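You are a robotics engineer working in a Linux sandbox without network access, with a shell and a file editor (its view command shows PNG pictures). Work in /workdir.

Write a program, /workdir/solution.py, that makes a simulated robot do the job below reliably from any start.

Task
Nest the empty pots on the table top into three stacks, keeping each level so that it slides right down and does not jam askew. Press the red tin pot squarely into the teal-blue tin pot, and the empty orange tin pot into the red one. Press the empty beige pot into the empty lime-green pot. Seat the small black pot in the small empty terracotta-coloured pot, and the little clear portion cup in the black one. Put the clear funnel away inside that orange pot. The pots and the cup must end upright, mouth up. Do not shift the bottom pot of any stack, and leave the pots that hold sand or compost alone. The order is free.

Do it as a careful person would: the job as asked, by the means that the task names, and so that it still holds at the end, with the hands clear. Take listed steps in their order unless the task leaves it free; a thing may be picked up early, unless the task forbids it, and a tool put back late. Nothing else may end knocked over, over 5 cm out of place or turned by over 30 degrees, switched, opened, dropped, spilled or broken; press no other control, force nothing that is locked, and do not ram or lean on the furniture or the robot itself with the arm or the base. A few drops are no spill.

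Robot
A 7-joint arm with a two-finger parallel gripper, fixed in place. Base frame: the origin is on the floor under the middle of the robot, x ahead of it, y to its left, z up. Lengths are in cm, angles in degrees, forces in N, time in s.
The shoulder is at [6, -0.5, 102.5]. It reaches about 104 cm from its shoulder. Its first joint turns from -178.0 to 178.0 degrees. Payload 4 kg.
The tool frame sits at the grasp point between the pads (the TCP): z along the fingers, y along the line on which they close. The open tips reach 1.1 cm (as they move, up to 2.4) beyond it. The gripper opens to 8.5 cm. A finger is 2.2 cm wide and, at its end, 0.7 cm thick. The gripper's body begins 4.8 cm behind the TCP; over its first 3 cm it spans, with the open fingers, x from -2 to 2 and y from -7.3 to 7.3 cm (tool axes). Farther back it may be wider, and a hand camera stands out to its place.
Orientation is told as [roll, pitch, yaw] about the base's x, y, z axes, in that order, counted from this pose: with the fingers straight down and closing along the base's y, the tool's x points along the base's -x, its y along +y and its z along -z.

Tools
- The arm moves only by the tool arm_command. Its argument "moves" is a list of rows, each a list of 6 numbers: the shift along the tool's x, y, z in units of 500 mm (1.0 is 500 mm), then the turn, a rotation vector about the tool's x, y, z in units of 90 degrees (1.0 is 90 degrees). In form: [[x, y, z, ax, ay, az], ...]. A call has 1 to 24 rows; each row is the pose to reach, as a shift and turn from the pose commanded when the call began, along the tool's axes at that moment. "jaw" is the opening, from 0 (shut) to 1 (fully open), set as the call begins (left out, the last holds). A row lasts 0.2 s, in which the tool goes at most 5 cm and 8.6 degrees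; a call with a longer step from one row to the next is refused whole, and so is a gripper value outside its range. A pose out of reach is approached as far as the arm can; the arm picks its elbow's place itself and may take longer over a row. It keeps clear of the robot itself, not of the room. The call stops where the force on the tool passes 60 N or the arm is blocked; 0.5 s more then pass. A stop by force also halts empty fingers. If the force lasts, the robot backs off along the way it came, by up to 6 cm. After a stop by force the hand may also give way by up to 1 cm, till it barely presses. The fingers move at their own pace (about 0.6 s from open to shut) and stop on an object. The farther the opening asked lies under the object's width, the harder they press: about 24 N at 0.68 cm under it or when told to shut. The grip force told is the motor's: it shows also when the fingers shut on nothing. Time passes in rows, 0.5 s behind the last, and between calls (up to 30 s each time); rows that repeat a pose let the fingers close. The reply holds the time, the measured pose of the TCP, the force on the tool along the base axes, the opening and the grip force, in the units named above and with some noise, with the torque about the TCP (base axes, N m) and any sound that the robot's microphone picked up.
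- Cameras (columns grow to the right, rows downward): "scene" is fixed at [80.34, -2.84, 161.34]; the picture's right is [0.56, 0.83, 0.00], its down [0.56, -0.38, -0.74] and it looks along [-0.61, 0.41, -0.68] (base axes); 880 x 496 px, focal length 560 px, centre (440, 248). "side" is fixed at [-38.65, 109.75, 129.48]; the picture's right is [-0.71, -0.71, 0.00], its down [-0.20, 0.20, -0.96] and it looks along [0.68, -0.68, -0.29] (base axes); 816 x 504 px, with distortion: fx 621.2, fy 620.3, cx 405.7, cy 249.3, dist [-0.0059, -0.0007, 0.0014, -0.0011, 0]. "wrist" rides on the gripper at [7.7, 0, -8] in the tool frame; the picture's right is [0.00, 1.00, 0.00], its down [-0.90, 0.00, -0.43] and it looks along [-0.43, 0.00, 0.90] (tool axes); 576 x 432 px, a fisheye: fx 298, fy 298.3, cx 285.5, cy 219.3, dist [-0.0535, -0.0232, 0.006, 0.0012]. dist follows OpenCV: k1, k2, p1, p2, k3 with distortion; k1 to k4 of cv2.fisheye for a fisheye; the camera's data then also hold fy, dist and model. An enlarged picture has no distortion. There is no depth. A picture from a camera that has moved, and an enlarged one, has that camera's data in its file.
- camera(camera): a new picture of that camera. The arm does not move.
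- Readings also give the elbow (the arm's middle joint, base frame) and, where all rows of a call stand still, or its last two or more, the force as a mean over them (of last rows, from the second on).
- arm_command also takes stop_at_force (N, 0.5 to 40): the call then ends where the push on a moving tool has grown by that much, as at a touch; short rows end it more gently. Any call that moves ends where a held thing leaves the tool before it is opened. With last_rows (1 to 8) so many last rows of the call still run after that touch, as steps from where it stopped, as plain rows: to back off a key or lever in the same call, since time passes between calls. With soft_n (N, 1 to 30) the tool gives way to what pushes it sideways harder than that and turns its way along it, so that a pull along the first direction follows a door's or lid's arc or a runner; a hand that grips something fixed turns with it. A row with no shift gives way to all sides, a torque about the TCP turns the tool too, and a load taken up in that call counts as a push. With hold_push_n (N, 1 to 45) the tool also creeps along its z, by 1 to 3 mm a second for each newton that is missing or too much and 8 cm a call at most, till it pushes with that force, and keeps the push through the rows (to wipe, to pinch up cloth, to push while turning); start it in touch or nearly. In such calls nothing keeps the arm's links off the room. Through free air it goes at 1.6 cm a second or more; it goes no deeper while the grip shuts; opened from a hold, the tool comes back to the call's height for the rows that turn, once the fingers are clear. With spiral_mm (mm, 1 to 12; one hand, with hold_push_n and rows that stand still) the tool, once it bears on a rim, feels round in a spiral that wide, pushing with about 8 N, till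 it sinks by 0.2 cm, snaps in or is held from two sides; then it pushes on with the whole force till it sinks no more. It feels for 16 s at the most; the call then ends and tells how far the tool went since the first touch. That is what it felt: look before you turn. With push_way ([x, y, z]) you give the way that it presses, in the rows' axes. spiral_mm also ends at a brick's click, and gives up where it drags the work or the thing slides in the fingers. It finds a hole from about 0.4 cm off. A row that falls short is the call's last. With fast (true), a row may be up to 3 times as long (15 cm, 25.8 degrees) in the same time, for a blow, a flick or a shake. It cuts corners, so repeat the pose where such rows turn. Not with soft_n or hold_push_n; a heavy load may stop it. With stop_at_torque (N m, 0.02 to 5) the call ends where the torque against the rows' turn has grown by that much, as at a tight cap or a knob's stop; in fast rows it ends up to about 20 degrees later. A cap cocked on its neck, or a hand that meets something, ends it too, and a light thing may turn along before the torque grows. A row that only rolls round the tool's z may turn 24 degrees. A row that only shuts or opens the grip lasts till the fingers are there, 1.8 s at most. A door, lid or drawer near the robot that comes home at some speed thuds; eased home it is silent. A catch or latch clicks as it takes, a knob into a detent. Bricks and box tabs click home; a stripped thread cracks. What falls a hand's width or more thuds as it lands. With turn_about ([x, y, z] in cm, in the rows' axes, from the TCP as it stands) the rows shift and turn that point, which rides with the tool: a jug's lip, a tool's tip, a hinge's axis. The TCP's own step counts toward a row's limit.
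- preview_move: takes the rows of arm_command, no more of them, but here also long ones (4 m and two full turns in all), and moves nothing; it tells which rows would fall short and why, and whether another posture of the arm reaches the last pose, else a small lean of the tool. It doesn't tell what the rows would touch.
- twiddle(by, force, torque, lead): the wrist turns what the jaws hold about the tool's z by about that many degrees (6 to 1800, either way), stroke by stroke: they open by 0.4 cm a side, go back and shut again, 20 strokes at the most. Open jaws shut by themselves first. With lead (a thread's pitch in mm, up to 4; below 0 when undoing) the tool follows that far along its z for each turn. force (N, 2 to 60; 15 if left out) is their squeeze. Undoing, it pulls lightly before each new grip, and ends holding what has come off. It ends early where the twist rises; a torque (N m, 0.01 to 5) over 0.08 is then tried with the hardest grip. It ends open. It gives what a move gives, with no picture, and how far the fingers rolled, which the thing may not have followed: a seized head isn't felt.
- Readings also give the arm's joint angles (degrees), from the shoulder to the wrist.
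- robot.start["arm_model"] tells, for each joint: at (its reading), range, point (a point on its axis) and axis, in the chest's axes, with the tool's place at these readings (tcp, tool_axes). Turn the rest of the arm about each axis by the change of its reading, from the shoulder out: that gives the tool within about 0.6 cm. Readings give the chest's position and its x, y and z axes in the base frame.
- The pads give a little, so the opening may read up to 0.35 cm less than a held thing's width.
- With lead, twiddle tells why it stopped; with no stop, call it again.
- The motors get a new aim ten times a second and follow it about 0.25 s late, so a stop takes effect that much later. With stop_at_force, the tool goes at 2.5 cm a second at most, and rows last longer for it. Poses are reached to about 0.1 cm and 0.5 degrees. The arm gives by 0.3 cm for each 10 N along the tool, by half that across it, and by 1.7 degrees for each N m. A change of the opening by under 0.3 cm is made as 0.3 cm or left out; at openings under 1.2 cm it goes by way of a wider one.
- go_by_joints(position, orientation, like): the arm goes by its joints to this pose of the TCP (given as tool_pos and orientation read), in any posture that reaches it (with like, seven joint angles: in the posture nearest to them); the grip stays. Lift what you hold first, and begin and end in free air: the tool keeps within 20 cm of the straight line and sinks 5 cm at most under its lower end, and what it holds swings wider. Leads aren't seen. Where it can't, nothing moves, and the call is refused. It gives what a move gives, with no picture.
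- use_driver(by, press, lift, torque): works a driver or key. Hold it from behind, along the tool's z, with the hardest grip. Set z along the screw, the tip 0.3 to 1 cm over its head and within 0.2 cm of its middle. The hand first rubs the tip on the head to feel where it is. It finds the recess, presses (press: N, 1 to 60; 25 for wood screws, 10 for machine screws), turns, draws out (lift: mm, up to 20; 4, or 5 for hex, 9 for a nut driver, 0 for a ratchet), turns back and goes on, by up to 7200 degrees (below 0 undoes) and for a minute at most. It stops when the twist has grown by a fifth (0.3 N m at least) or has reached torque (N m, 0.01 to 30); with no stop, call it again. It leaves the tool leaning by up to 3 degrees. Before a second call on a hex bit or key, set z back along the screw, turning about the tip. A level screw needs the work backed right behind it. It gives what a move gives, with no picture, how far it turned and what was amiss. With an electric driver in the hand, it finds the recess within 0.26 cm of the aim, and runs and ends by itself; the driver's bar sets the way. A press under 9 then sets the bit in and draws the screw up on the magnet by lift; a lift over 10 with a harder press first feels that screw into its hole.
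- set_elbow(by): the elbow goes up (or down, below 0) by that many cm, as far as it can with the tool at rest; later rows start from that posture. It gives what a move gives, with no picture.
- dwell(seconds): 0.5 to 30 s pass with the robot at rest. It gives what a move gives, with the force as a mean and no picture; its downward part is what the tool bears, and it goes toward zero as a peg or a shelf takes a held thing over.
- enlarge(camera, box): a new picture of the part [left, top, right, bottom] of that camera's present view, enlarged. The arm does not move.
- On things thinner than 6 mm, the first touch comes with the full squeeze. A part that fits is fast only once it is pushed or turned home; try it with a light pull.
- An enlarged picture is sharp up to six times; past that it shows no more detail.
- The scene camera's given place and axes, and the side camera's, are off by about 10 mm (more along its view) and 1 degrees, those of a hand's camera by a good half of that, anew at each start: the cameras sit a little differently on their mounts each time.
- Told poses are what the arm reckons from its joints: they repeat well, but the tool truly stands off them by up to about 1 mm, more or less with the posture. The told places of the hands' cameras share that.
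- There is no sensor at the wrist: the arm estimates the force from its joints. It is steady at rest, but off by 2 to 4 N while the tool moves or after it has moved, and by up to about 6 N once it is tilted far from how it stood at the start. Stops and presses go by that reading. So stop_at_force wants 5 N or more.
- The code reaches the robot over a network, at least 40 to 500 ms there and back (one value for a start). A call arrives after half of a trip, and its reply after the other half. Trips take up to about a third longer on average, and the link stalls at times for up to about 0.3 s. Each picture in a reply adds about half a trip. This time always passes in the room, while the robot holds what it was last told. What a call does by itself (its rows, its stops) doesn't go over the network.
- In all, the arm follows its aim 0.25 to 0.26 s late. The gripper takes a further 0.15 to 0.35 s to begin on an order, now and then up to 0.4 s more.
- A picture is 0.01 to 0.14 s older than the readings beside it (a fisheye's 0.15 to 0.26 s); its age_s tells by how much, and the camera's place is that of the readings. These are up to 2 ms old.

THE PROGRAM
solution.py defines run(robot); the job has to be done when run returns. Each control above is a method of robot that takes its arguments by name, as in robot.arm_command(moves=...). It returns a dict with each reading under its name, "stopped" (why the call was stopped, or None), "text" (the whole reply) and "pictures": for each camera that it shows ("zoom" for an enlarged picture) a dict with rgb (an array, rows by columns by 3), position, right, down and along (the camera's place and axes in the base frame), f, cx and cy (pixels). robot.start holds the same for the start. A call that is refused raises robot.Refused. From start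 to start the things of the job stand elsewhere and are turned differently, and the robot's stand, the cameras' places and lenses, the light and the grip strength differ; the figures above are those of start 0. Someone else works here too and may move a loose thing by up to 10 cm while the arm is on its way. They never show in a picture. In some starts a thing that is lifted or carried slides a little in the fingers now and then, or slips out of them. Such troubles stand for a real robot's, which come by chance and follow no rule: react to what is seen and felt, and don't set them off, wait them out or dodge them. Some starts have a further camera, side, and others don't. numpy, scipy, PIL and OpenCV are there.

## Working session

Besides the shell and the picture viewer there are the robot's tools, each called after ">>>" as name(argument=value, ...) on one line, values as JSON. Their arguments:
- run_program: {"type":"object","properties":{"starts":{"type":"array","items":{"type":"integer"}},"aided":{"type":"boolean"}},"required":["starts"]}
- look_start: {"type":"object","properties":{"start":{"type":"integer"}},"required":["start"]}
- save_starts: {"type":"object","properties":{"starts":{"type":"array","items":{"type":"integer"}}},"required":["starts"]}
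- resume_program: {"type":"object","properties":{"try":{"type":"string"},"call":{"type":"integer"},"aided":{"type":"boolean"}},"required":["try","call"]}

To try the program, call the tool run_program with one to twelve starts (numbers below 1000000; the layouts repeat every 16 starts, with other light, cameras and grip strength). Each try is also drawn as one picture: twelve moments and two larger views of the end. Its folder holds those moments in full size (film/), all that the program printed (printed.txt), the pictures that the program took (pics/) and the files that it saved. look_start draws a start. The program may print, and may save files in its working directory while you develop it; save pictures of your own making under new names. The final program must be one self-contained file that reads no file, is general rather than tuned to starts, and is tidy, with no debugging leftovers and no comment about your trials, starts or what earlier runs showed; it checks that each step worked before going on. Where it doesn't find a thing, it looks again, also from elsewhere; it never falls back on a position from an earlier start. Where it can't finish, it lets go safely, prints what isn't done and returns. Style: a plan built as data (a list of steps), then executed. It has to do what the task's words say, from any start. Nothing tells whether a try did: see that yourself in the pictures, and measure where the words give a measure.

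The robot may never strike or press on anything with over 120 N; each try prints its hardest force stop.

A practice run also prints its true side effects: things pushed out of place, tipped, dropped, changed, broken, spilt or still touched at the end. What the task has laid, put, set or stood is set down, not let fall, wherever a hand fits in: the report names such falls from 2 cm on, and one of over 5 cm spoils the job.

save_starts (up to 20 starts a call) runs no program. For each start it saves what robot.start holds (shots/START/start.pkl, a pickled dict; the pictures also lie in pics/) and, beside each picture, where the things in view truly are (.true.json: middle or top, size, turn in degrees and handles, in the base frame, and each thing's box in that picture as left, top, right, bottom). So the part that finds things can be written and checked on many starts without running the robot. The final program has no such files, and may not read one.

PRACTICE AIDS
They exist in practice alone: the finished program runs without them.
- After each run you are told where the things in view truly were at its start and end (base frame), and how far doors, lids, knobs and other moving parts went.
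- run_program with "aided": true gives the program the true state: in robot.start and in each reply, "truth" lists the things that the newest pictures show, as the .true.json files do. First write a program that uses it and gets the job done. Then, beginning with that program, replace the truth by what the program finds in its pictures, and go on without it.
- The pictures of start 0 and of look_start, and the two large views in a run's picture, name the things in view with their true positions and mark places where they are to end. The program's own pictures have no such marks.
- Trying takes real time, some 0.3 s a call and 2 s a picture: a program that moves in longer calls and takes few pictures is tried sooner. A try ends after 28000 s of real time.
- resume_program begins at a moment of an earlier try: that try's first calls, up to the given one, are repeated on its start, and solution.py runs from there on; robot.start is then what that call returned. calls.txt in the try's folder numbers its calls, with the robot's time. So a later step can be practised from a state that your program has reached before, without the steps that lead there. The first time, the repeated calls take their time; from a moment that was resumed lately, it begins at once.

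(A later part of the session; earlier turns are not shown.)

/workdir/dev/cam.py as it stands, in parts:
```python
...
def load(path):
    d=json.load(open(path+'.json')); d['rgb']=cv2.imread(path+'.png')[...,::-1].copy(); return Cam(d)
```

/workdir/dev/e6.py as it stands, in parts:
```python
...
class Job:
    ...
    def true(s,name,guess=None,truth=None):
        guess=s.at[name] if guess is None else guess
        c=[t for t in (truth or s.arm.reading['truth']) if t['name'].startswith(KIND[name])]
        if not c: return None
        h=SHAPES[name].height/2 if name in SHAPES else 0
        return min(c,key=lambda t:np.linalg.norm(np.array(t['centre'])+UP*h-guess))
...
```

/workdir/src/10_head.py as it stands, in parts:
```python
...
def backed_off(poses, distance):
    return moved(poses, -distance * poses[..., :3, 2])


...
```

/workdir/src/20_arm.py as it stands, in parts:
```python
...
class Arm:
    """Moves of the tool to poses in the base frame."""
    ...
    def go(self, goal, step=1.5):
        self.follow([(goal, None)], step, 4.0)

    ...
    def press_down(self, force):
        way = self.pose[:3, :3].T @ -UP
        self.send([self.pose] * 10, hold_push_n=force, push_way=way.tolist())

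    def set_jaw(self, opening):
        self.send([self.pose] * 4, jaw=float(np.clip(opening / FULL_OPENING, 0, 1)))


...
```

```bash
cd /workdir; ls runs/011_start9; cat runs/011_start9/log.txt | cut -c1-220 | sed -n 1,140p
```

```text
calls.txt
film
film.png
log.txt
pics
printed.txt
shots.pkl
solution.py
  13.1 #1     level 0.7200000286102295 84.36 [41.96, 40.6]
  13.1 #1     sweep
  54.3 #9    level 0.699999988079071 84.36 [43.2, 38.63]
  54.3 #9    calibrate 8 table 85.15 mount [-0.05, 0.9, -0.41] [0.39, 0.19, -0.12]
  54.3 #9    jars [[11.36, 45.4], [37.46, 77.2], [77.66, 52.0], [70.46, 74.5]]
  91.1 #15   calibrate 14 table 85.2 mount [-0.12, 0.75, -0.47] [0.19, 0.25, -0.17] 
           teal [33.2, 33.2, 98.4] err [-0.0, -0.0, 0.2] tilt 0.0/0 
           red [54.45, 38.27, 98.6] err [-0.05, -0.13, 0.2] tilt 0.0/0 
           orange [47.5, 17.56, 98.4] err [0.0, 0.06, 0.2] tilt 0.0/0 
           lime [38.87, 48.7, 96.2] err [-0.03, -0.1, 0.2] tilt 0.0/0 
           beige [53.3, 54.59, 95.8] err [-0.1, -0.11, 0.2] tilt 0.0/0 
           terracotta [20.05, 68.27, 91.4] err [0.05, -0.13, 0.2] tilt 0.0/0 
           black [68.44, 35.97, 91.4] err [-0.16, -0.13, 0.2] tilt 0.0/0
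  91.1 #15   jars [[11.36, 45.4], [37.46, 77.2], [77.66, 52.0], [70.46, 74.5]]
  91.1 #15    == STEP press the red pot into the teal-blue one
  96.5 #15       pose to take it score 11.46 of 184 at [49.31, 35.3, 98.04] tilt 6.8
  99.8 #16       track red 1 True [0.63] [54.45, 38.32, 98.6] err [-0.05, -0.08, 0.2] tilt 0.0/0
 106.0 #17      track red 1 True [0.6] [54.42, 38.27, 98.6] err [-0.08, -0.13, 0.2] tilt 0.0/0
 108.0 #17     grasp z 97.99 F [-0.2, 2.6, 1.1] w 0.53 29.7 
 111.3 #18      free red 1 0.64 shift [0.46, 0.06, -0.21] err [0.2, -0.05, -0.05] tilt 0.6/1
 111.3 #18    take z 104.99 F [-1.9, 0.2, 0.8] w 0.53 29.6 err [0.2, -0.05, -0.05] tilt 0.6/1
 111.3 #18     pose to put it in score 5.73 of 33 at [27.68, 30.17, 101.89] tilt 6.85
 117.1 #19       free red 1 0.59 shift [-0.0, -0.03, 0.04] err [0.18, -0.1, 0.08] tilt 0.4/1
 117.1 #19      track teal 1 True [0.51] [33.06, 33.17, 98.4] err [-0.14, -0.03, 0.2] tilt 0.0/0
 118.3 #19    carry_to z 112.79 F [-0.6, 1.9, 2.3] w 0.53 29.7 err [0.19, -0.03, 0.03] tilt 0.4/1
 126.9 #19    lower z 101.81 F [-2.3, 0.8, 2.2] w 0.53 30.2 err [0.13, -0.12, 0.03] tilt 0.4/0
 129.4 #19    pressed z 101.64 F [-5.4, -2.1, 16.5] w 0.53 30.2 err [0.12, 0.01, -0.0] tilt 0.5/0
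 132.1 #19     opened z 101.66 F [-2.2, 1.2, 1.0] w 1.8 0.1 err [0.1, -0.03, 0.01] tilt 0.4/0
 144.4 #21     track red 2 True [0.67] [32.97, 33.15, 102.3] err [-0.03, -0.05, 0.1] tilt 0.0/0
 144.4 #21     free red 2 0.66 shift [-0.06, -0.02, 0.05] err [-0.01, -0.07, 0.15] tilt 0.6/0
 144.4 #21    within red True [0.67] rise 3.95 off 0.15 err [-0.01, -0.07, 0.15] tilt 0.6/0
 144.4 #21   ==> True cpu 17
 144.4 #21    == STEP press the orange pot into the red one
 146.5 #21       pose to take it score 11.46 of 320 at [53.16, 19.62, 99.03] tilt 6.8
 150.1 #22       track orange 1 True [0.51] [47.58, 17.56, 98.4] err [0.08, 0.06, 0.2] tilt 0.0/0
 155.5 #23      track orange 1 True [0.55] [47.58, 17.59, 98.4] err [0.08, 0.09, 0.2] tilt 0.0/0
 157.5 #23     grasp z 99.13 F [-0.7, 1.1, 1.3] w 0.48 29.1 
 160.7 #24      free orange 1 0.54 shift [-0.25, 0.06, -0.13] err [-0.09, 0.0, 0.02] tilt 0.1/1
 160.7 #24    take z 106.11 F [-1.9, 0.0, -0.4] w 0.48 29.0 err [-0.09, 0.0, 0.02] tilt 0.1/1
 160.7 #24     pose to put it in score 5.73 of 26 at [39.01, 31.86, 105.44] tilt 6.79
 167.2 #25       free orange 1 0.5 shift [-0.01, -0.01, 0.09] err [-0.06, 0.03, 0.15] tilt 0.5/1
 167.2 #25      track red 1 True [0.55] [33.03, 33.17, 102.35] err [0.1, -0.03, 0.15] tilt 0.6/0
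 168.4 #25    carry_to z 117.85 F [-1.4, 0.5, -1.1] w 0.48 29.1 err [-0.03, 0.0, 0.2] tilt 0.2/1
 178.2 #25     !! arm_command   [-2.4, -0.3, 1.7]
 178.2 #25    lower z 105.76 F [-2.4, -0.3, 1.7] w 0.48 29.4 err [-0.03, -0.06, 0.15] tilt 0.4/0
 180.8 #25    pressed z 105.66 F [-2.2, -1.7, 16.3] w 0.48 29.3 err [0.07, -0.04, 0.04] tilt 0.3/1
 183.0 #25     opened z 105.68 F [-0.9, -0.5, 2.2] w 1.8 0.0 err [0.07, -0.04, 0.07] tilt 0.4/0
 195.2 #27     track orange 2 True [0.43] [33.2, 33.08, 104.55] err [0.2, -0.12, -0.35] tilt 0.0/0
 195.2 #27     free orange 2 0.58 shift [-0.21, 0.09, 0.58] err [-0.03, -0.08, 0.23] tilt 0.5/0
 195.2 #27    within orange True [0.43] rise 2.78 off 0.05 err [-0.03, -0.08, 0.23] tilt 0.5/0
 195.2 #27   ==> True cpu 18
 195.2 #27    == STEP press the beige pot into the lime-green one
 197.1 #27       pose to take it score 11.24 of 100 at [51.37, 49.27, 96.43] tilt 7.5
 204.8 #28       track beige 1 True [0.51] [53.38, 54.63, 95.8] err [-0.02, -0.07, 0.2] tilt 0.0/0
 210.3 #29      track beige 1 True [0.5] [53.33, 54.5, 95.8] err [-0.07, -0.2, 0.2] tilt 0.0/0
 212.8 #29     grasp z 96.49 F [-0.8, 1.2, 0.3] w 0.29 27.1 
 216.0 #30      free beige 1 0.51 shift [0.24, 0.32, -0.29] err [0.06, 0.15, -0.02] tilt 0.2/1
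 216.0 #30    take z 103.48 F [-0.8, -0.3, 3.5] w 0.29 27.3 err [0.06, 0.15, -0.02] tilt 0.2/1
 216.0 #30     pose to put it in score 5.73 of 14 at [33.02, 48.84, 99.37] tilt 7.68
 222.8 #31       free beige 1 0.56 shift [-0.15, -0.03, 0.08] err [0.05, 0.01, 0.08] tilt 0.6/1
 222.8 #31      track lime 1 True [0.52] [38.8, 48.64, 96.2] err [-0.1, -0.16, 0.2] tilt 0.0/0
 224.1 #31    carry_to z 109.23 F [-1.2, 0.8, 1.6] w 0.29 26.4 err [0.06, -0.08, 0.06] tilt 0.1/1
 232.0 #31    lower z 99.28 F [0.4, 0.7, -0.7] w 0.29 26.9 err [0.04, -0.09, 0.01] tilt 0.2/1
 234.6 #31    pressed z 99.05 F [-2.4, -1.1, 16.3] w 0.29 27.2 err [-0.04, 0.01, -0.07] tilt 0.7/1
 236.6 #31     opened z 99.01 F [0.6, 1.2, 1.2] w 1.8 0.2 err [0.0, -0.02, -0.11] tilt 0.7/0
 248.0 #33     track beige 2 True [0.45] [38.84, 48.68, 98.4] err [0.04, -0.12, 0.1] tilt 0.0/0
 248.0 #33     free beige 2 0.46 shift [-0.02, -0.02, -0.04] err [0.09, -0.05, 0.06] tilt 1.2/0
 248.0 #33    within beige True [0.45] rise 2.16 off 0.03 err [0.09, -0.05, 0.06] tilt 1.2/0
 248.0 #33   ==> True cpu 20
 248.0 #33    == STEP seat the black pot in the terracotta one
 250.3 #33       pose to take it score 11.43 of 120 at [64.88, 35.34, 91.93] tilt 8.0
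 254.4 #34       track black 1 True [0.62] [68.46, 36.02, 91.4] err [-0.14, -0.08, 0.2] tilt 0.0/0
 259.9 #35      track black 1 True [0.5] [68.47, 36.05, 91.4] err [-0.13, -0.05, 0.2] tilt 0.0/0
 261.9 #35     grasp z 92.03 F [0.0, 0.9, 6.0] w 0.55 30.6 
 265.1 #36      free black 1 0.52 shift [0.61, -0.29, -0.82] err [0.66, -0.31, -0.73] tilt 2.6/2
 265.1 #36    take z 98.93 F [0.0, 0.6, 3.4] w 0.55 30.0 err [0.66, -0.31, -0.73] tilt 2.6/2
 265.1 #36     pose to put it in score 5.73 of 13 at [16.68, 65.83, 95.27] tilt 6.94
 276.4 #37       free black 1 0.39 shift [0.03, 0.01, -0.2] err [0.81, 0.08, -0.88] tilt 0.3/4
 276.4 #37      track terracotta 1 True [0.6] [19.9, 68.3, 91.4] err [-0.1, -0.1, 0.2] tilt 0.0/0
 277.8 #37    carry_to z 100.87 F [-0.7, 1.1, 1.3] w 0.55 30.8 err [0.82, 0.06, -0.9] tilt 0.4/4
 280.8 #37     !! arm_command   [-1.6, -0.3, 0.5]
 280.8 #37     RECOVER <run_path>.StepFailed: it does not slide down
 286.6 #37      !! arm_command   [-1.5, 0.7, 3.2]
 297.8 #39     track black 2 False [0.14, 0.23, 0.07, 0.05] [19.9, 68.3, 93.7] err [-0.8, -0.1, -1.9] tilt 0.0/25
 297.8 #39     free black 2 0.35 shift [1.45, 0.2, 1.1] err [-0.02, 0.67, -0.68] tilt 16.5/25
 297.8 #39    within black True [0.05, 0.07] rise 3.4 off 1.46 err [-0.02, 0.67, -0.68] tilt 16.5/25
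 299.6 #39      pose to press it score 9.68 of 129 at [17.69, 69.29, 96.87] tilt 14.39
 304.5 #40      track black 1 True [0.37, 0.34, 0.13, 0.12] [21.72, 68.09, 94.79] err [0.36, 0.26, -0.68] tilt 16.5/25
 309.7 #41     track black 1 True [0.22, 0.41, 0.14, 0.09] [19.73, 68.61, 94.79] err [-0.57, 0.21, 1.19] tilt 0.0/1
 309.7 #41     RECOVER <run_path>.StepFailed: it is not between the fingers
 327.8 #43     track black 2 True [0.59] [20.2, 68.27, 93.7] err [-0.1, -0.13, 0.1] tilt 0.0/1
 327.8 #43     free black 2 0.61 shift [-0.0, 0.03, -0.1] err [-0.15, -0.11, -0.01] tilt 1.0/1
 327.8 #43    within black True [0.59] rise 2.2 off 0.57 err [-0.15, -0.11, -0.01] tilt 1.0/1
 327.8 #43   ==> True cpu 24
 327.8 #43    == STEP seat the cup in the black pot
 329.9 #43        locate cup
 329.9 #43        spots cup [[14.86, 61.5], [16.06, 28.5], [77.56, -6.6], [85.66, 2.7]]
 337.4 #45         track cup 2 True [0.47] [14.78, 61.46, 89.4] err [-0.02, -0.04, 0.2] tilt 0.0/0
 337.4 #45       pose to take it score 9.31 of 169 at [15.04, 61.68, 90.01] tilt 8.0
 341.5 #46       track cup 1 True [0.56] [14.81, 61.49, 89.4] err [0.01, -0.01, 0.2] tilt 0.0/0
 348.8 #46     grasp z 90.03 F [-1.6, 0.2, 4.9] w 2.52 0.0 
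 350.9 #46    take z 96.98 F [0.5, 2.0, 1.6] w 2.52 0.0 err [-0.07, -0.1, 0.15] tilt 0.1/1
 350.9 #46     pose to put it in score 5.26 of 46 at [19.91, 67.97, 92.53] tilt 8.0
 368.6 #47      track black 1 True [0.55] [20.27, 68.41, 93.59] err [-0.09, 0.01, -0.01] tilt 1.0/1
 369.8 #47    carry_to z 99.97 F [0.0, 0.1, 3.1] w 2.52 0.0 err [0.08, 0.1, 0.14] tilt 0.1/1
 376.2 #47    lower z 92.54 F [-2.4, 0.7, 6.3] w 2.52 0.1 err [0.08, 0.06, 0.11] tilt 0.1/1
 378.5 #47     opened z 92.17 F [-1.1, 0.2, 2.0] w 0.0 25.2 err [0.06, 0.06, -0.26] tilt 0.1/1
 389.6 #48    within cup True [0.66, 0.71] rise -1.1 off 0.15 err [-0.06, -0.08, 0.69] tilt 0.0/1
 389.6 #48   ==> True cpu 27
 389.6 #48    == STEP put the funnel away in the orange pot
 389.6 #48     sweep
 429.5 #56     locate funnel
 429.5 #56     spots funnel [[29.56, 52.8], [55.36, 71.4], [37.06, 63.6], [25.66, 30.9]]
 441.6 #58      track funnel 2 True [0.21, 0.22, 0.22, 0.18] [42.72, 68.91, 88.09] err [16.62, 10.94, 0.19] tilt 109.0/71
 444.8 #58     RECOVER <run_path>.StepFailed: the hand has no room to take it
 451.9 #59    within funnel False [0.06, 0.06] rise -19.93 off 37.04 err [14.72, 14.21, 2.6] tilt 0.0/71
 451.9 #59     locate funnel
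 462.4 #61      track funnel 2 False [0.05, 0.14, 0.14, 0.13] [42.72, 68.91, 85.2] err [14.72, 14.21, 2.6] tilt 0.0/71
 468.2 #62      track funnel 3 False [0.02, 0.13, 0.12, 0.12] [42.72, 68.91, 85.2] err [14.72, 14.21, 2.6] tilt 0.0/71
 468.2 #62     spots funnel [[29.56, 52.8], [55.36, 71.4], [37.06, 63.6], [25.66, 30.9]]
 483.8 #64      track funnel 2 True [0.27, 0.25, 0.23, 0.19] [31.49, 53.07, 88.09] err [0.07, -0.01, 0.19] tilt 109.0/71
 486.3 #64        pose to take it score 4.33 of 3 at [30.81, 53.39, 88.68] tilt 24.0
 497.5 #65        track funnel 1 True [0.43] [31.29, 52.95, 88.09] err [-0.07, -0.02, 0.19] tilt 109.0/71
 505.0 #65      grasp z 88.68 F [-2.3, 2.6, 2.4] w 5.57 15.7 
 507.2 #65     take z 95.68 F [-1.4, 2.9, -0.2] w 5.57 15.7 err [-0.01, -0.1, 0.09] tilt 109.0/71
 507.2 #65     pose to stand it up score 17.46 of 98 at [53.35, 38.52, 87.67] tilt 51.8
 522.2 #65     lower z 87.69 F [-3.1, -0.8, 1.4] w 5.57 15.6 err [0.1, -0.2, 0.01] tilt 33.0/147
 524.0 #65      opened z 87.69 F [-3.1, -0.8, 1.4] w 7.56 0.1 err [-3.0, 2.1, 1.21] tilt 33.0/180
 526.3 #65      locate funnel
 533.5 #67       track funnel 2 True [0.06, 0.25, 0.21, 0.17] [58.55, 41.89, 88.09] err [0.15, 2.68, -2.21] tilt 109.0/180
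 533.5 #67     RECOVER <run_path>.StepFailed: it does not stand
 542.8 #68    within funnel False [0.04, 0.04] rise -19.93 off 27.01 err [3.85, 3.49, 0.2] tilt 0.0/180
 542.8 #68     locate funnel
 549.6 #70      track funnel 2 False [0.06, 0.22, 0.2, 0.17] [58.55, 41.89, 85.2] err [3.85, 3.49, 0.2] tilt 0.0/180
 555.0 #71      track funnel 3 False [0.05, 0.22, 0.14, 0.12] [58.55, 41.89, 85.2] err [3.85, 3.49, 0.2] tilt 0.0/180
 555.0 #71     spots funnel [[29.56, 52.8], [55.36, 71.4], [37.06, 63.6], [25.66, 30.9]]
 568.3 #73      track funnel 2 True [0.07, 0.23, 0.2, 0.18] [42.71, 68.91, 88.09] err [-10.1, 27.24, -2.21] tilt 109.0/180
 571.9 #73     RECOVER <run_path>.StepFailed: the hand has no room to take it
 580.4 #74    within funnel False [0.06, 0.06] rise -19.93 off 37.04 err [-11.99, 30.51, 0.2] tilt 0.0/180
 580.4 #74     locate funnel
```

```bash
cd /workdir; sed -n 60,125p runs/011_start9/calls.txt | cut -c1-200; python3 -c "
import json
d=json.load(open('shots/0/pics/000_scene.true.json')) if __import__('os').path.exists('shots/0/pics/000_scene.true.json') else None
print(d if d is None else json.dumps(d)[:6000])"; ls shots | head -30; ls shots/0 shots/0/pics
```

```text
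60 99.9 s camera
61 101.0 s arm_command
62 104.9 s arm_command
63 106.0 s dwell
64 106.1 s camera
65 108.0 s arm_command
66 110.2 s arm_command
67 111.3 s dwell
68 111.3 s camera
69 116.0 s arm_command
70 117.1 s dwell
71 117.2 s camera
72 118.3 s arm_command
73 123.7 s arm_command
74 126.9 s arm_command
75 129.4 s arm_command
76 132.1 s arm_command
77 134.0 s arm_command
78 135.1 s dwell
79 136.1 s arm_command
80 137.8 s arm_command
81 138.9 s dwell
82 138.9 s camera
83 142.4 s arm_command
84 143.3 s arm_command
85 144.4 s dwell
86 144.5 s camera
87 146.5 s arm_command
88 149.0 s arm_command
89 150.1 s dwell
90 150.1 s camera
91 151.2 s arm_command
92 154.4 s arm_command
93 155.5 s dwell
94 155.6 s camera
95 157.5 s arm_command
96 159.7 s arm_command
97 160.7 s dwell
98 160.8 s camera
99 166.1 s arm_command
100 167.2 s dwell
101 167.3 s camera
102 168.4 s arm_command
103 173.8 s arm_command
104 178.2 s arm_command
105 180.8 s arm_command
106 183.0 s arm_command
107 184.8 s arm_command
108 185.8 s dwell
109 187.0 s arm_command
110 189.6 s arm_command
111 190.7 s dwell
112 190.7 s camera
113 194.1 s arm_command
114 195.2 s dwell
115 195.2 s camera
116 197.1 s arm_command
117 200.6 s arm_command
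118 201.9 s arm_command
119 203.7 s set_elbow
120 204.8 s dwell
121 204.8 s camera
122 205.9 s arm_command
123 209.3 s arm_command
124 210.3 s dwell
125 210.4 s camera
{"time_s": 0.0, "things": [{"name": "tin plant pot", "centre": [47.5, 45.4, 91.7], "size": [13.0, 12.7, 13.4], "yaw": -25.0, "tilt": 0, "foot_top_z": [85.0, 98.4], "box": [545, 286, 640, 399]}, {"name": "tin plant pot", "centre": [26.2, 40.3, 91.6], "size": [12.9, 12.6, 13.2], "yaw": 135.0, "tilt": 0, "foot_top_z": [85.0, 98.2], "box": [439, 224, 519, 323]}, {"name": "tin plant pot", "centre": [37.5, 22.7, 91.6], "size": [12.9, 12.6, 13.2], "yaw": 44.0, "tilt": 0, "foot_top_z": [85.0, 98.2], "box": [378, 305, 473, 420]}, {"name": "fibre plant pot", "centre": [46.4, 61.7, 90.3], "size": [11.8, 11.5, 10.6], "yaw": 135.0, "tilt": 0, "foot_top_z": [85.0, 95.6], "box": [618, 261, 694, 346]}, {"name": "fibre plant pot", "centre": [31.8, 55.9, 90.5], "size": [11.9, 11.6, 11.0], "yaw": 135.0, "tilt": 0, "foot_top_z": [85.0, 96.0], "box": [535, 224, 604, 302]}, {"name": "spare nursery pot", "centre": [61.5, 43.1, 88.1], "size": [7.8, 7.8, 6.2], "yaw": 135.0, "tilt": 0, "foot_top_z": [85.0, 91.2], "box": [611, 400, 673, 467]}, {"name": "spare nursery pot", "centre": [11.6, 76.2, 88.1], "size": [7.8, 7.8, 6.2], "yaw": -43.0, "tilt": 0, "foot_top_z": [85.0, 91.2], "box": [552, 165, 590, 206]}, {"name": "portion cup", "centre": [7.8, 68.6, 87.1], "size": [5.2, 5.2, 4.2], "yaw": 135.0, "tilt": 0, "foot_top_z": [85.0, 89.2], "box": [519, 178, 544, 206]}, {"name": "funnel", "centre": [20.9, 61.8, 86.6], "size": [6.0, 6.0, 8.0], "yaw": 100.0, "tilt": 71, "foot_top_z": [81.6, 91.6]}, {"name": "planting stick", "centre": [25.3, 26.2, 85.2], "size": [15.2, 0.5, 0.5], "yaw": 99.0, "tilt": 0, "foot_top_z": [85.0, 85.5], "box":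 [369, 348, 379, 356]}, {"name": "cork stopper", "centre": [17.8, 26.2, 87.2], "size": [9.2, 9.2, 4.4], "yaw": -175.0, "tilt": 0, "foot_top_z": [85.0, 89.4], "box": [356, 270, 409, 321]}]}
0
1
10
11
12
13
14
15
2
3
4
5
6
7
8
9
shots/0:
pics
start.pkl

shots/0/pics:
000_scene.json
000_scene.png
000_scene.true.json
000_side.json
000_side.png
000_side.true.json
000_wrist.json
000_wrist.png
000_wrist.true.json
```

```bash
cd /workdir; cat > solution.py <<'E'
def run(robot):
    r=robot.dwell(seconds=0.5)
    print(r['text'])
E
```

```text
(no output)
```

>>> resume_program(try="011_start9", call=107, aided=true)

```text
start 9: the program ran to its end; ended at 186 s after 1 calls; force stops 0; side effects: none; picture: runs/013_start9/film.png
truly, at the start (base frame, cm): tin plant pot middle [54.5, 38.4, 91.7], turned -25.0 degrees; tin plant pot middle [33.2, 33.2, 91.6], turned 135.0 degrees; tin plant pot middle [47.5, 17.5, 91.6], turned -37.0 degrees; fibre plant pot middle [53.4, 54.7, 90.3], turned 135.0 degrees; fibre plant pot middle [38.9, 48.8, 90.5], turned 135.0 degrees; spare nursery pot middle [68.6, 36.1, 88.1], turned 135.0 degrees; spare nursery pot middle [20.0, 68.4, 88.1], turned 133.0 degrees; portion cup middle [14.8, 61.5, 87.1], turned 135.0 degrees; funnel middle [28.0, 54.7, 86.6], turned 100.0 degrees; cork stopper middle [24.8, 19.1, 87.2], turned -175.0 degrees; planting stick middle [32.4, 19.1, 85.2], turned 99.0 degrees; cork stopper middle [14.4, 27.9, 87.2], turned 135.0 degrees; pebble middle [19.5, 45.2, 90.9], turned -57.0 degrees; terrarium middle [11.4, 45.4, 98.5], turned 135.0 degrees
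truly, at the end (base frame, cm): tin plant pot middle [33.0, 33.2, 95.4], turned -27.0 degrees; tin plant pot middle [33.0, 33.2, 91.6], turned 136.0 degrees; tin plant pot middle [33.0, 33.2, 98.3], turned -69.0 degrees; fibre plant pot middle [53.4, 54.7, 90.3], turned 135.0 degrees; fibre plant pot middle [38.9, 48.8, 90.5], turned 135.0 degrees; spare nursery pot middle [68.6, 36.1, 88.1], turned 135.0 degrees; spare nursery pot middle [20.0, 68.4, 88.1], turned 133.0 degrees; portion cup middle [14.8, 61.5, 87.1], turned 135.0 degrees; funnel middle [28.0, 54.7, 86.6], turned 100.0 degrees; planting stick middle [32.4, 19.1, 85.2], turned 99.0 degrees; cork stopper middle [24.8, 19.1, 87.2], turned -175.0 degrees; pebble middle [19.5, 45.2, 90.9], turned -57.0 degrees; planting stick middle [59.3, 42.7, 85.2], turned 105.0 degrees; cork stopper middle [14.4, 27.9, 87.2], turned 135.0 degrees; planting stick middle [33.9, 56.7, 85.2], turned 78.0 degrees; pebble middle [24.8, 53.6, 85.9], turned 173.0 degrees
time: 185.8
tool_pos: [39.76, 31.76, 109.43]
orientation: [-7.7, 0.3, -100.0]
contact_force: [-2.9, -1.2, 1.6]
mean force: [-2.93, -1.15, 1.62]
moment: [0.24, -0.23, -0.18]
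gripper_width: 1.8
finger_force: 0.1
joint angles: [40.6, 24.3, 2.6, 67.0, -7.0, 93.6, 41.7]
elbow: [19.49, 10.9, 140.79]
chest position: [0.01, 0.0, 102.48]
chest axes: [[1.0, 0.0, 0.0], [0.0, 1.0, 0.0], [0.0, 0.0, 1.0]]
```

```bash
cd /workdir; awk '$2>230 && $2<395' runs/011_start9/calls.txt | tr '\n' ';' ; tail -3 runs/011_start9/calls.txt; cat runs/011_start9/printed.txt
```

```text
135 232.0 s arm_command;136 234.6 s arm_command;137 236.6 s arm_command;138 238.3 s arm_command;139 239.4 s dwell;140 240.6 s arm_command;141 242.5 s arm_command;142 243.6 s dwell;143 243.6 s camera;144 246.9 s arm_command;145 248.0 s dwell;146 248.1 s camera;147 250.3 s arm_command;148 253.3 s arm_command;149 254.4 s dwell;150 254.5 s camera;151 255.6 s arm_command;152 258.8 s arm_command;153 259.9 s dwell;154 259.9 s camera;155 261.9 s arm_command;156 264.0 s arm_command;157 265.1 s dwell;158 265.2 s camera;159 270.8 s arm_command;160 275.4 s arm_command;161 276.4 s dwell;162 276.5 s camera;163 277.8 s arm_command;164 280.8 s arm_command;165 282.3 s dwell;166 283.7 s arm_command;167 286.6 s arm_command;168 288.6 s arm_command;169 291.8 s arm_command;170 292.9 s dwell;171 292.9 s camera;172 296.7 s arm_command;173 297.8 s dwell;174 297.8 s camera;175 299.6 s arm_command;176 303.4 s arm_command;177 304.5 s dwell;178 304.5 s camera;179 305.7 s arm_command;180 308.7 s arm_command;181 309.7 s dwell;182 309.8 s camera;183 311.6 s dwell;184 312.9 s arm_command;185 314.5 s arm_command;186 315.5 s arm_command;187 318.3 s arm_command;188 319.4 s dwell;189 319.5 s camera;190 326.7 s arm_command;191 327.8 s dwell;192 327.9 s camera;193 329.9 s arm_command;194 333.6 s arm_command;195 334.6 s dwell;196 334.7 s camera;197 336.3 s arm_command;198 337.4 s dwell;199 337.4 s camera;200 340.4 s arm_command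;201 341.5 s dwell;202 341.5 s camera;203 342.6 s arm_command;204 347.0 s arm_command;205 348.8 s arm_command;206 350.9 s arm_command;207 356.3 s arm_command;208 361.5 s arm_command;209 364.5 s arm_command;210 365.4 s arm_command;211 367.5 s set_elbow;212 368.6 s dwell;213 368.7 s camera;214 369.8 s arm_command;215 375.2 s arm_command;216 376.2 s arm_command;217 378.5 s arm_command;218 380.7 s arm_command;219 386.7 s arm_command;220 388.5 s arm_command;221 389.6 s dwell;222 389.6 s camera;223 393.8 s arm_command;224 394.8 s arm_command;439 763.7 s dwell
440 765.1 s arm_command
441 770.8 s arm_command
seat the black pot in the terracotta one: it does not slide down
seat the black pot in the terracotta one: it is not between the fingers
put the funnel away in the orange pot: the hand has no room to take it
put the funnel away in the orange pot: it does not stand
put the funnel away in the orange pot: the hand has no room to take it
put the funnel away in the orange pot: the funnel is not to be seen
put the funnel away in the orange pot: the hand has no room to take it
Not done: put the funnel away in the orange pot
```

>>> resume_program(try="011_start9", call=138)

```text
start 9: the program ran to its end; ended at 239 s after 1 calls; force stops 0; side effects: none; picture: runs/014_start9/film.png
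truly, at the start (base frame, cm): tin plant pot middle [54.5, 38.4, 91.7], turned -25.0 degrees; tin plant pot middle [33.2, 33.2, 91.6], turned 135.0 degrees; tin plant pot middle [47.5, 17.5, 91.6], turned -37.0 degrees; fibre plant pot middle [53.4, 54.7, 90.3], turned 135.0 degrees; fibre plant pot middle [38.9, 48.8, 90.5], turned 135.0 degrees; spare nursery pot middle [68.6, 36.1, 88.1], turned 135.0 degrees; spare nursery pot middle [20.0, 68.4, 88.1], turned 133.0 degrees; portion cup middle [14.8, 61.5, 87.1], turned 135.0 degrees; funnel middle [28.0, 54.7, 86.6], turned 100.0 degrees; cork stopper middle [24.8, 19.1, 87.2], turned -175.0 degrees; planting stick middle [32.4, 19.1, 85.2], turned 99.0 degrees; cork stopper middle [14.4, 27.9, 87.2], turned 135.0 degrees; pebble middle [19.5, 45.2, 90.9], turned -57.0 degrees; terrarium middle [11.4, 45.4, 98.5], turned 135.0 degrees
truly, at the end (base frame, cm): tin plant pot middle [33.0, 33.2, 95.4], turned -27.0 degrees; tin plant pot middle [33.0, 33.2, 91.6], turned 136.0 degrees; tin plant pot middle [33.0, 33.2, 98.3], turned -69.0 degrees; fibre plant pot middle [38.8, 48.8, 93.0], turned 63.0 degrees; fibre plant pot middle [38.8, 48.8, 90.5], turned 136.0 degrees; spare nursery pot middle [68.6, 36.1, 88.1], turned 135.0 degrees; spare nursery pot middle [20.0, 68.4, 88.1], turned 133.0 degrees; portion cup middle [14.8, 61.5, 87.1], turned 135.0 degrees; funnel middle [28.0, 54.7, 86.6], turned 100.0 degrees; pebble middle [19.5, 45.2, 90.9], turned -57.0 degrees; pebble middle [24.8, 53.6, 85.9], turned 173.0 degrees; planting stick middle [33.9, 56.7, 85.2], turned 78.0 degrees; moss scrap middle [36.0, 59.3, 85.4], turned -156.0 degrees; terrarium middle [11.4, 45.4, 98.5], turned 135.0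 degrees; pebble middle [41.6, 64.8, 86.0], turned -116.0 degrees; pebble middle [10.4, 48.0, 91.0], turned -176.0 degrees
time: 239.4
tool_pos: [32.39, 48.84, 102.56]
orientation: [7.4, -0.5, -90.6]
contact_force: [0.3, 0.8, 2.3]
mean force: [0.32, 0.82, 2.26]
moment: [-0.07, 0.26, -0.23]
gripper_width: 1.8
finger_force: 0.0
joint angles: [63.8, 33.1, -3.0, 65.2, 8.8, 79.4, 21.8]
elbow: [16.59, 20.3, 137.79]
chest position: [0.01, 0.0, 102.48]
chest axes: [[1.0, 0.0, 0.0], [0.0, 1.0, 0.0], [0.0, 0.0, 1.0]]
```

>>> resume_program(try="011_start9", call=190)

```text
start 9: the program ran to its end; ended at 328 s after 1 calls; force stops 0; side effects: store pot was not pressed home; picture: runs/015_start9/film.png
truly, at the start (base frame, cm): tin plant pot middle [54.5, 38.4, 91.7], turned -25.0 degrees; tin plant pot middle [33.2, 33.2, 91.6], turned 135.0 degrees; tin plant pot middle [47.5, 17.5, 91.6], turned -37.0 degrees; fibre plant pot middle [53.4, 54.7, 90.3], turned 135.0 degrees; fibre plant pot middle [38.9, 48.8, 90.5], turned 135.0 degrees; spare nursery pot middle [68.6, 36.1, 88.1], turned 135.0 degrees; spare nursery pot middle [20.0, 68.4, 88.1], turned 133.0 degrees; portion cup middle [14.8, 61.5, 87.1], turned 135.0 degrees; funnel middle [28.0, 54.7, 86.6], turned 100.0 degrees; cork stopper middle [24.8, 19.1, 87.2], turned -175.0 degrees; planting stick middle [32.4, 19.1, 85.2], turned 99.0 degrees; cork stopper middle [14.4, 27.9, 87.2], turned 135.0 degrees; pebble middle [19.5, 45.2, 90.9], turned -57.0 degrees; terrarium middle [11.4, 45.4, 98.5], turned 135.0 degrees
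truly, at the end (base frame, cm): tin plant pot middle [33.0, 33.2, 95.4], turned -27.0 degrees; tin plant pot middle [33.0, 33.2, 91.6], turned 136.0 degrees; tin plant pot middle [33.0, 33.2, 98.3], turned -69.0 degrees; fibre plant pot middle [38.8, 48.8, 93.0], turned 63.0 degrees; fibre plant pot middle [38.8, 48.8, 90.5], turned 136.0 degrees; spare nursery pot middle [20.3, 68.4, 90.5], turned 163.0 degrees; spare nursery pot middle [20.3, 68.4, 88.1], turned 132.0 degrees; portion cup middle [14.8, 61.5, 87.1], turned 135.0 degrees; funnel middle [28.0, 54.7, 86.6], turned 100.0 degrees; pebble middle [10.4, 48.0, 91.0], turned -176.0 degrees; terrarium middle [11.4, 45.4, 98.5], turned 135.0 degrees; pebble middle [19.5, 45.2, 90.9], turned -57.0 degrees; pebble middle [24.8, 53.6, 85.9], turned 173.0 degrees; pebble middle [32.4, 78.7, 91.1], turned -57.0 degrees; planting stick middle [33.9, 56.7, 85.2], turned 78.0 degrees; pebble middle [37.3, 70.4, 91.0], turned -157.0 degrees
time: 327.8
tool_pos: [8.7, 63.4, 102.23]
orientation: [11.6, 52.1, -140.7]
contact_force: [0.4, 1.6, 4.6]
mean force: [0.31, 1.69, 4.54]
moment: [-0.42, 0.65, -0.34]
gripper_width: 1.99
finger_force: 0.0
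joint angles: [103.1, 42.7, -13.7, 72.3, 64.8, 77.9, -102.0]
elbow: [0.09, 27.8, 133.49]
chest position: [0.01, 0.0, 102.48]
chest axes: [[1.0, 0.0, 0.0], [0.0, 1.0, 0.0], [0.0, 0.0, 1.0]]
```

>>> resume_program(try="011_start9", call=218)

```text
start 9: the program ran to its end; ended at 382 s after 1 calls; force stops 0; side effects: store pot was not pressed home; picture: runs/016_start9/film.png
truly, at the start (base frame, cm): tin plant pot middle [54.5, 38.4, 91.7], turned -25.0 degrees; tin plant pot middle [33.2, 33.2, 91.6], turned 135.0 degrees; tin plant pot middle [47.5, 17.5, 91.6], turned -37.0 degrees; fibre plant pot middle [53.4, 54.7, 90.3], turned 135.0 degrees; fibre plant pot middle [38.9, 48.8, 90.5], turned 135.0 degrees; spare nursery pot middle [68.6, 36.1, 88.1], turned 135.0 degrees; spare nursery pot middle [20.0, 68.4, 88.1], turned 133.0 degrees; portion cup middle [14.8, 61.5, 87.1], turned 135.0 degrees; funnel middle [28.0, 54.7, 86.6], turned 100.0 degrees; cork stopper middle [24.8, 19.1, 87.2], turned -175.0 degrees; planting stick middle [32.4, 19.1, 85.2], turned 99.0 degrees; cork stopper middle [14.4, 27.9, 87.2], turned 135.0 degrees; pebble middle [19.5, 45.2, 90.9], turned -57.0 degrees; terrarium middle [11.4, 45.4, 98.5], turned 135.0 degrees
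truly, at the end (base frame, cm): tin plant pot middle [33.0, 33.2, 95.4], turned -27.0 degrees; tin plant pot middle [33.0, 33.2, 91.6], turned 136.0 degrees; tin plant pot middle [33.0, 33.2, 98.3], turned -69.0 degrees; fibre plant pot middle [38.8, 48.8, 93.0], turned 63.0 degrees; fibre plant pot middle [38.8, 48.8, 90.5], turned 136.0 degrees; spare nursery pot middle [20.3, 68.5, 90.3], turned 163.0 degrees; spare nursery pot middle [20.3, 68.5, 88.1], turned 132.0 degrees; portion cup middle [20.2, 68.4, 89.7], turned -35.0 degrees; funnel middle [28.0, 54.7, 86.6], turned 100.0 degrees; pebble middle [32.4, 78.7, 91.1], turned -57.0 degrees; pebble middle [24.8, 53.6, 85.9], turned 173.0 degrees; pebble middle [37.3, 70.4, 91.0], turned -157.0 degrees; terrarium middle [37.4, 77.6, 98.5], turned 135.0 degrees; planting stick middle [33.9, 56.7, 85.2], turned 78.0 degrees; pebble middle [10.4, 48.0, 91.0], turned -176.0 degrees; moss scrap middle [36.0, 59.3, 85.4], turned -156.0 degrees
time: 381.8
tool_pos: [19.33, 67.36, 99.15]
orientation: [0.0, -8.1, 49.5]
contact_force: [-0.8, -0.6, 0.2]
mean force: [-0.83, -0.5, 0.25]
moment: [0.04, 0.0, -0.14]
gripper_width: 0.0
finger_force: 25.3
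joint angles: [75.2, 54.2, -20.8, 33.1, 21.7, 87.8, 143.2]
elbow: [15.19, 32.7, 127.29]
chest position: [0.01, 0.0, 102.48]
chest axes: [[1.0, 0.0, 0.0], [0.0, 1.0, 0.0], [0.0, 0.0, 1.0]]
```

```bash
cd /workdir; cat > dev/x_press.py <<'E'

FORCE=0
def run(robot):
    arm=Arm(robot)
    if FORCE:
        arm.press_down(FORCE); print(arm.reading['tool_pos'],arm.reading['contact_force'])
    arm.set_jaw(1.8); print(arm.reading['tool_pos'],arm.reading['contact_force'])
    arm.go(backed_off(arm.pose,5),1.0)
E
cat src/*.py dev/x_press.py > solution.py
```

```text
(no output)
```

>>> resume_program(try="011_start9", call=104)

```text
start 9: the program ran to its end; ended at 182 s after 2 calls; force stops 0; side effects: none; picture: runs/017_start9/film.png
truly, at the start (base frame, cm): tin plant pot middle [54.5, 38.4, 91.7], turned -25.0 degrees; tin plant pot middle [33.2, 33.2, 91.6], turned 135.0 degrees; tin plant pot middle [47.5, 17.5, 91.6], turned -37.0 degrees; fibre plant pot middle [53.4, 54.7, 90.3], turned 135.0 degrees; fibre plant pot middle [38.9, 48.8, 90.5], turned 135.0 degrees; spare nursery pot middle [68.6, 36.1, 88.1], turned 135.0 degrees; spare nursery pot middle [20.0, 68.4, 88.1], turned 133.0 degrees; portion cup middle [14.8, 61.5, 87.1], turned 135.0 degrees; funnel middle [28.0, 54.7, 86.6], turned 100.0 degrees; cork stopper middle [24.8, 19.1, 87.2], turned -175.0 degrees; planting stick middle [32.4, 19.1, 85.2], turned 99.0 degrees; cork stopper middle [14.4, 27.9, 87.2], turned 135.0 degrees; pebble middle [19.5, 45.2, 90.9], turned -57.0 degrees; terrarium middle [11.4, 45.4, 98.5], turned 135.0 degrees
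truly, at the end (base frame, cm): tin plant pot middle [33.0, 33.2, 95.5], turned -27.0 degrees; tin plant pot middle [33.0, 33.2, 91.6], turned 135.0 degrees; tin plant pot middle [33.0, 33.2, 98.3], turned -69.0 degrees; fibre plant pot middle [53.4, 54.7, 90.3], turned 135.0 degrees; fibre plant pot middle [38.9, 48.8, 90.5], turned 135.0 degrees; spare nursery pot middle [68.6, 36.1, 88.1], turned 135.0 degrees; spare nursery pot middle [20.0, 68.4, 88.1], turned 133.0 degrees; portion cup middle [14.8, 61.5, 87.1], turned 135.0 degrees; funnel middle [28.0, 54.7, 86.6], turned 100.0 degrees; planting stick middle [32.4, 19.1, 85.2], turned 99.0 degrees; cork stopper middle [24.8, 19.1, 87.2], turned -175.0 degrees; pebble middle [19.5, 45.2, 90.9], turned -57.0 degrees; planting stick middle [59.3, 42.7, 85.2], turned 105.0 degrees; cork stopper middle [14.4, 27.9, 87.2], turned 135.0 degrees; planting stick middle [33.9, 56.7, 85.2], turned 78.0 degrees; pebble middle [24.8, 53.6, 85.9], turned 173.0 degrees
[39.13, 31.88, 105.74] [-2.6, -0.4, 1.7]
```

>>> resume_program(try="011_start9", call=135)

```text
start 9: the program ran to its end; ended at 236 s after 2 calls; force stops 0; side effects: none; picture: runs/018_start9/film.png
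truly, at the start (base frame, cm): tin plant pot middle [54.5, 38.4, 91.7], turned -25.0 degrees; tin plant pot middle [33.2, 33.2, 91.6], turned 135.0 degrees; tin plant pot middle [47.5, 17.5, 91.6], turned -37.0 degrees; fibre plant pot middle [53.4, 54.7, 90.3], turned 135.0 degrees; fibre plant pot middle [38.9, 48.8, 90.5], turned 135.0 degrees; spare nursery pot middle [68.6, 36.1, 88.1], turned 135.0 degrees; spare nursery pot middle [20.0, 68.4, 88.1], turned 133.0 degrees; portion cup middle [14.8, 61.5, 87.1], turned 135.0 degrees; funnel middle [28.0, 54.7, 86.6], turned 100.0 degrees; cork stopper middle [24.8, 19.1, 87.2], turned -175.0 degrees; planting stick middle [32.4, 19.1, 85.2], turned 99.0 degrees; cork stopper middle [14.4, 27.9, 87.2], turned 135.0 degrees; pebble middle [19.5, 45.2, 90.9], turned -57.0 degrees; terrarium middle [11.4, 45.4, 98.5], turned 135.0 degrees
truly, at the end (base frame, cm): tin plant pot middle [33.0, 33.2, 95.4], turned -27.0 degrees; tin plant pot middle [33.0, 33.2, 91.6], turned 136.0 degrees; tin plant pot middle [33.0, 33.2, 98.3], turned -69.0 degrees; fibre plant pot middle [38.7, 48.7, 93.0], turned 64.0 degrees; fibre plant pot middle [38.7, 48.7, 90.5], turned 136.0 degrees; spare nursery pot middle [68.6, 36.1, 88.1], turned 135.0 degrees; spare nursery pot middle [20.0, 68.4, 88.1], turned 133.0 degrees; portion cup middle [14.8, 61.5, 87.1], turned 135.0 degrees; funnel middle [28.0, 54.7, 86.6], turned 100.0 degrees; pebble middle [19.5, 45.2, 90.9], turned -57.0 degrees; pebble middle [24.8, 53.6, 85.9], turned 173.0 degrees; planting stick middle [33.9, 56.7, 85.2], turned 78.0 degrees; moss scrap middle [36.0, 59.3, 85.4], turned -156.0 degrees; terrarium middle [11.4, 45.4, 98.5], turned 135.0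 degrees; pebble middle [10.4, 48.0, 91.0], turned -176.0 degrees; pebble middle [37.3, 70.4, 91.0], turned -157.0 degrees
[33.03, 48.81, 99.27] [0.5, 1.1, 1.2]
```

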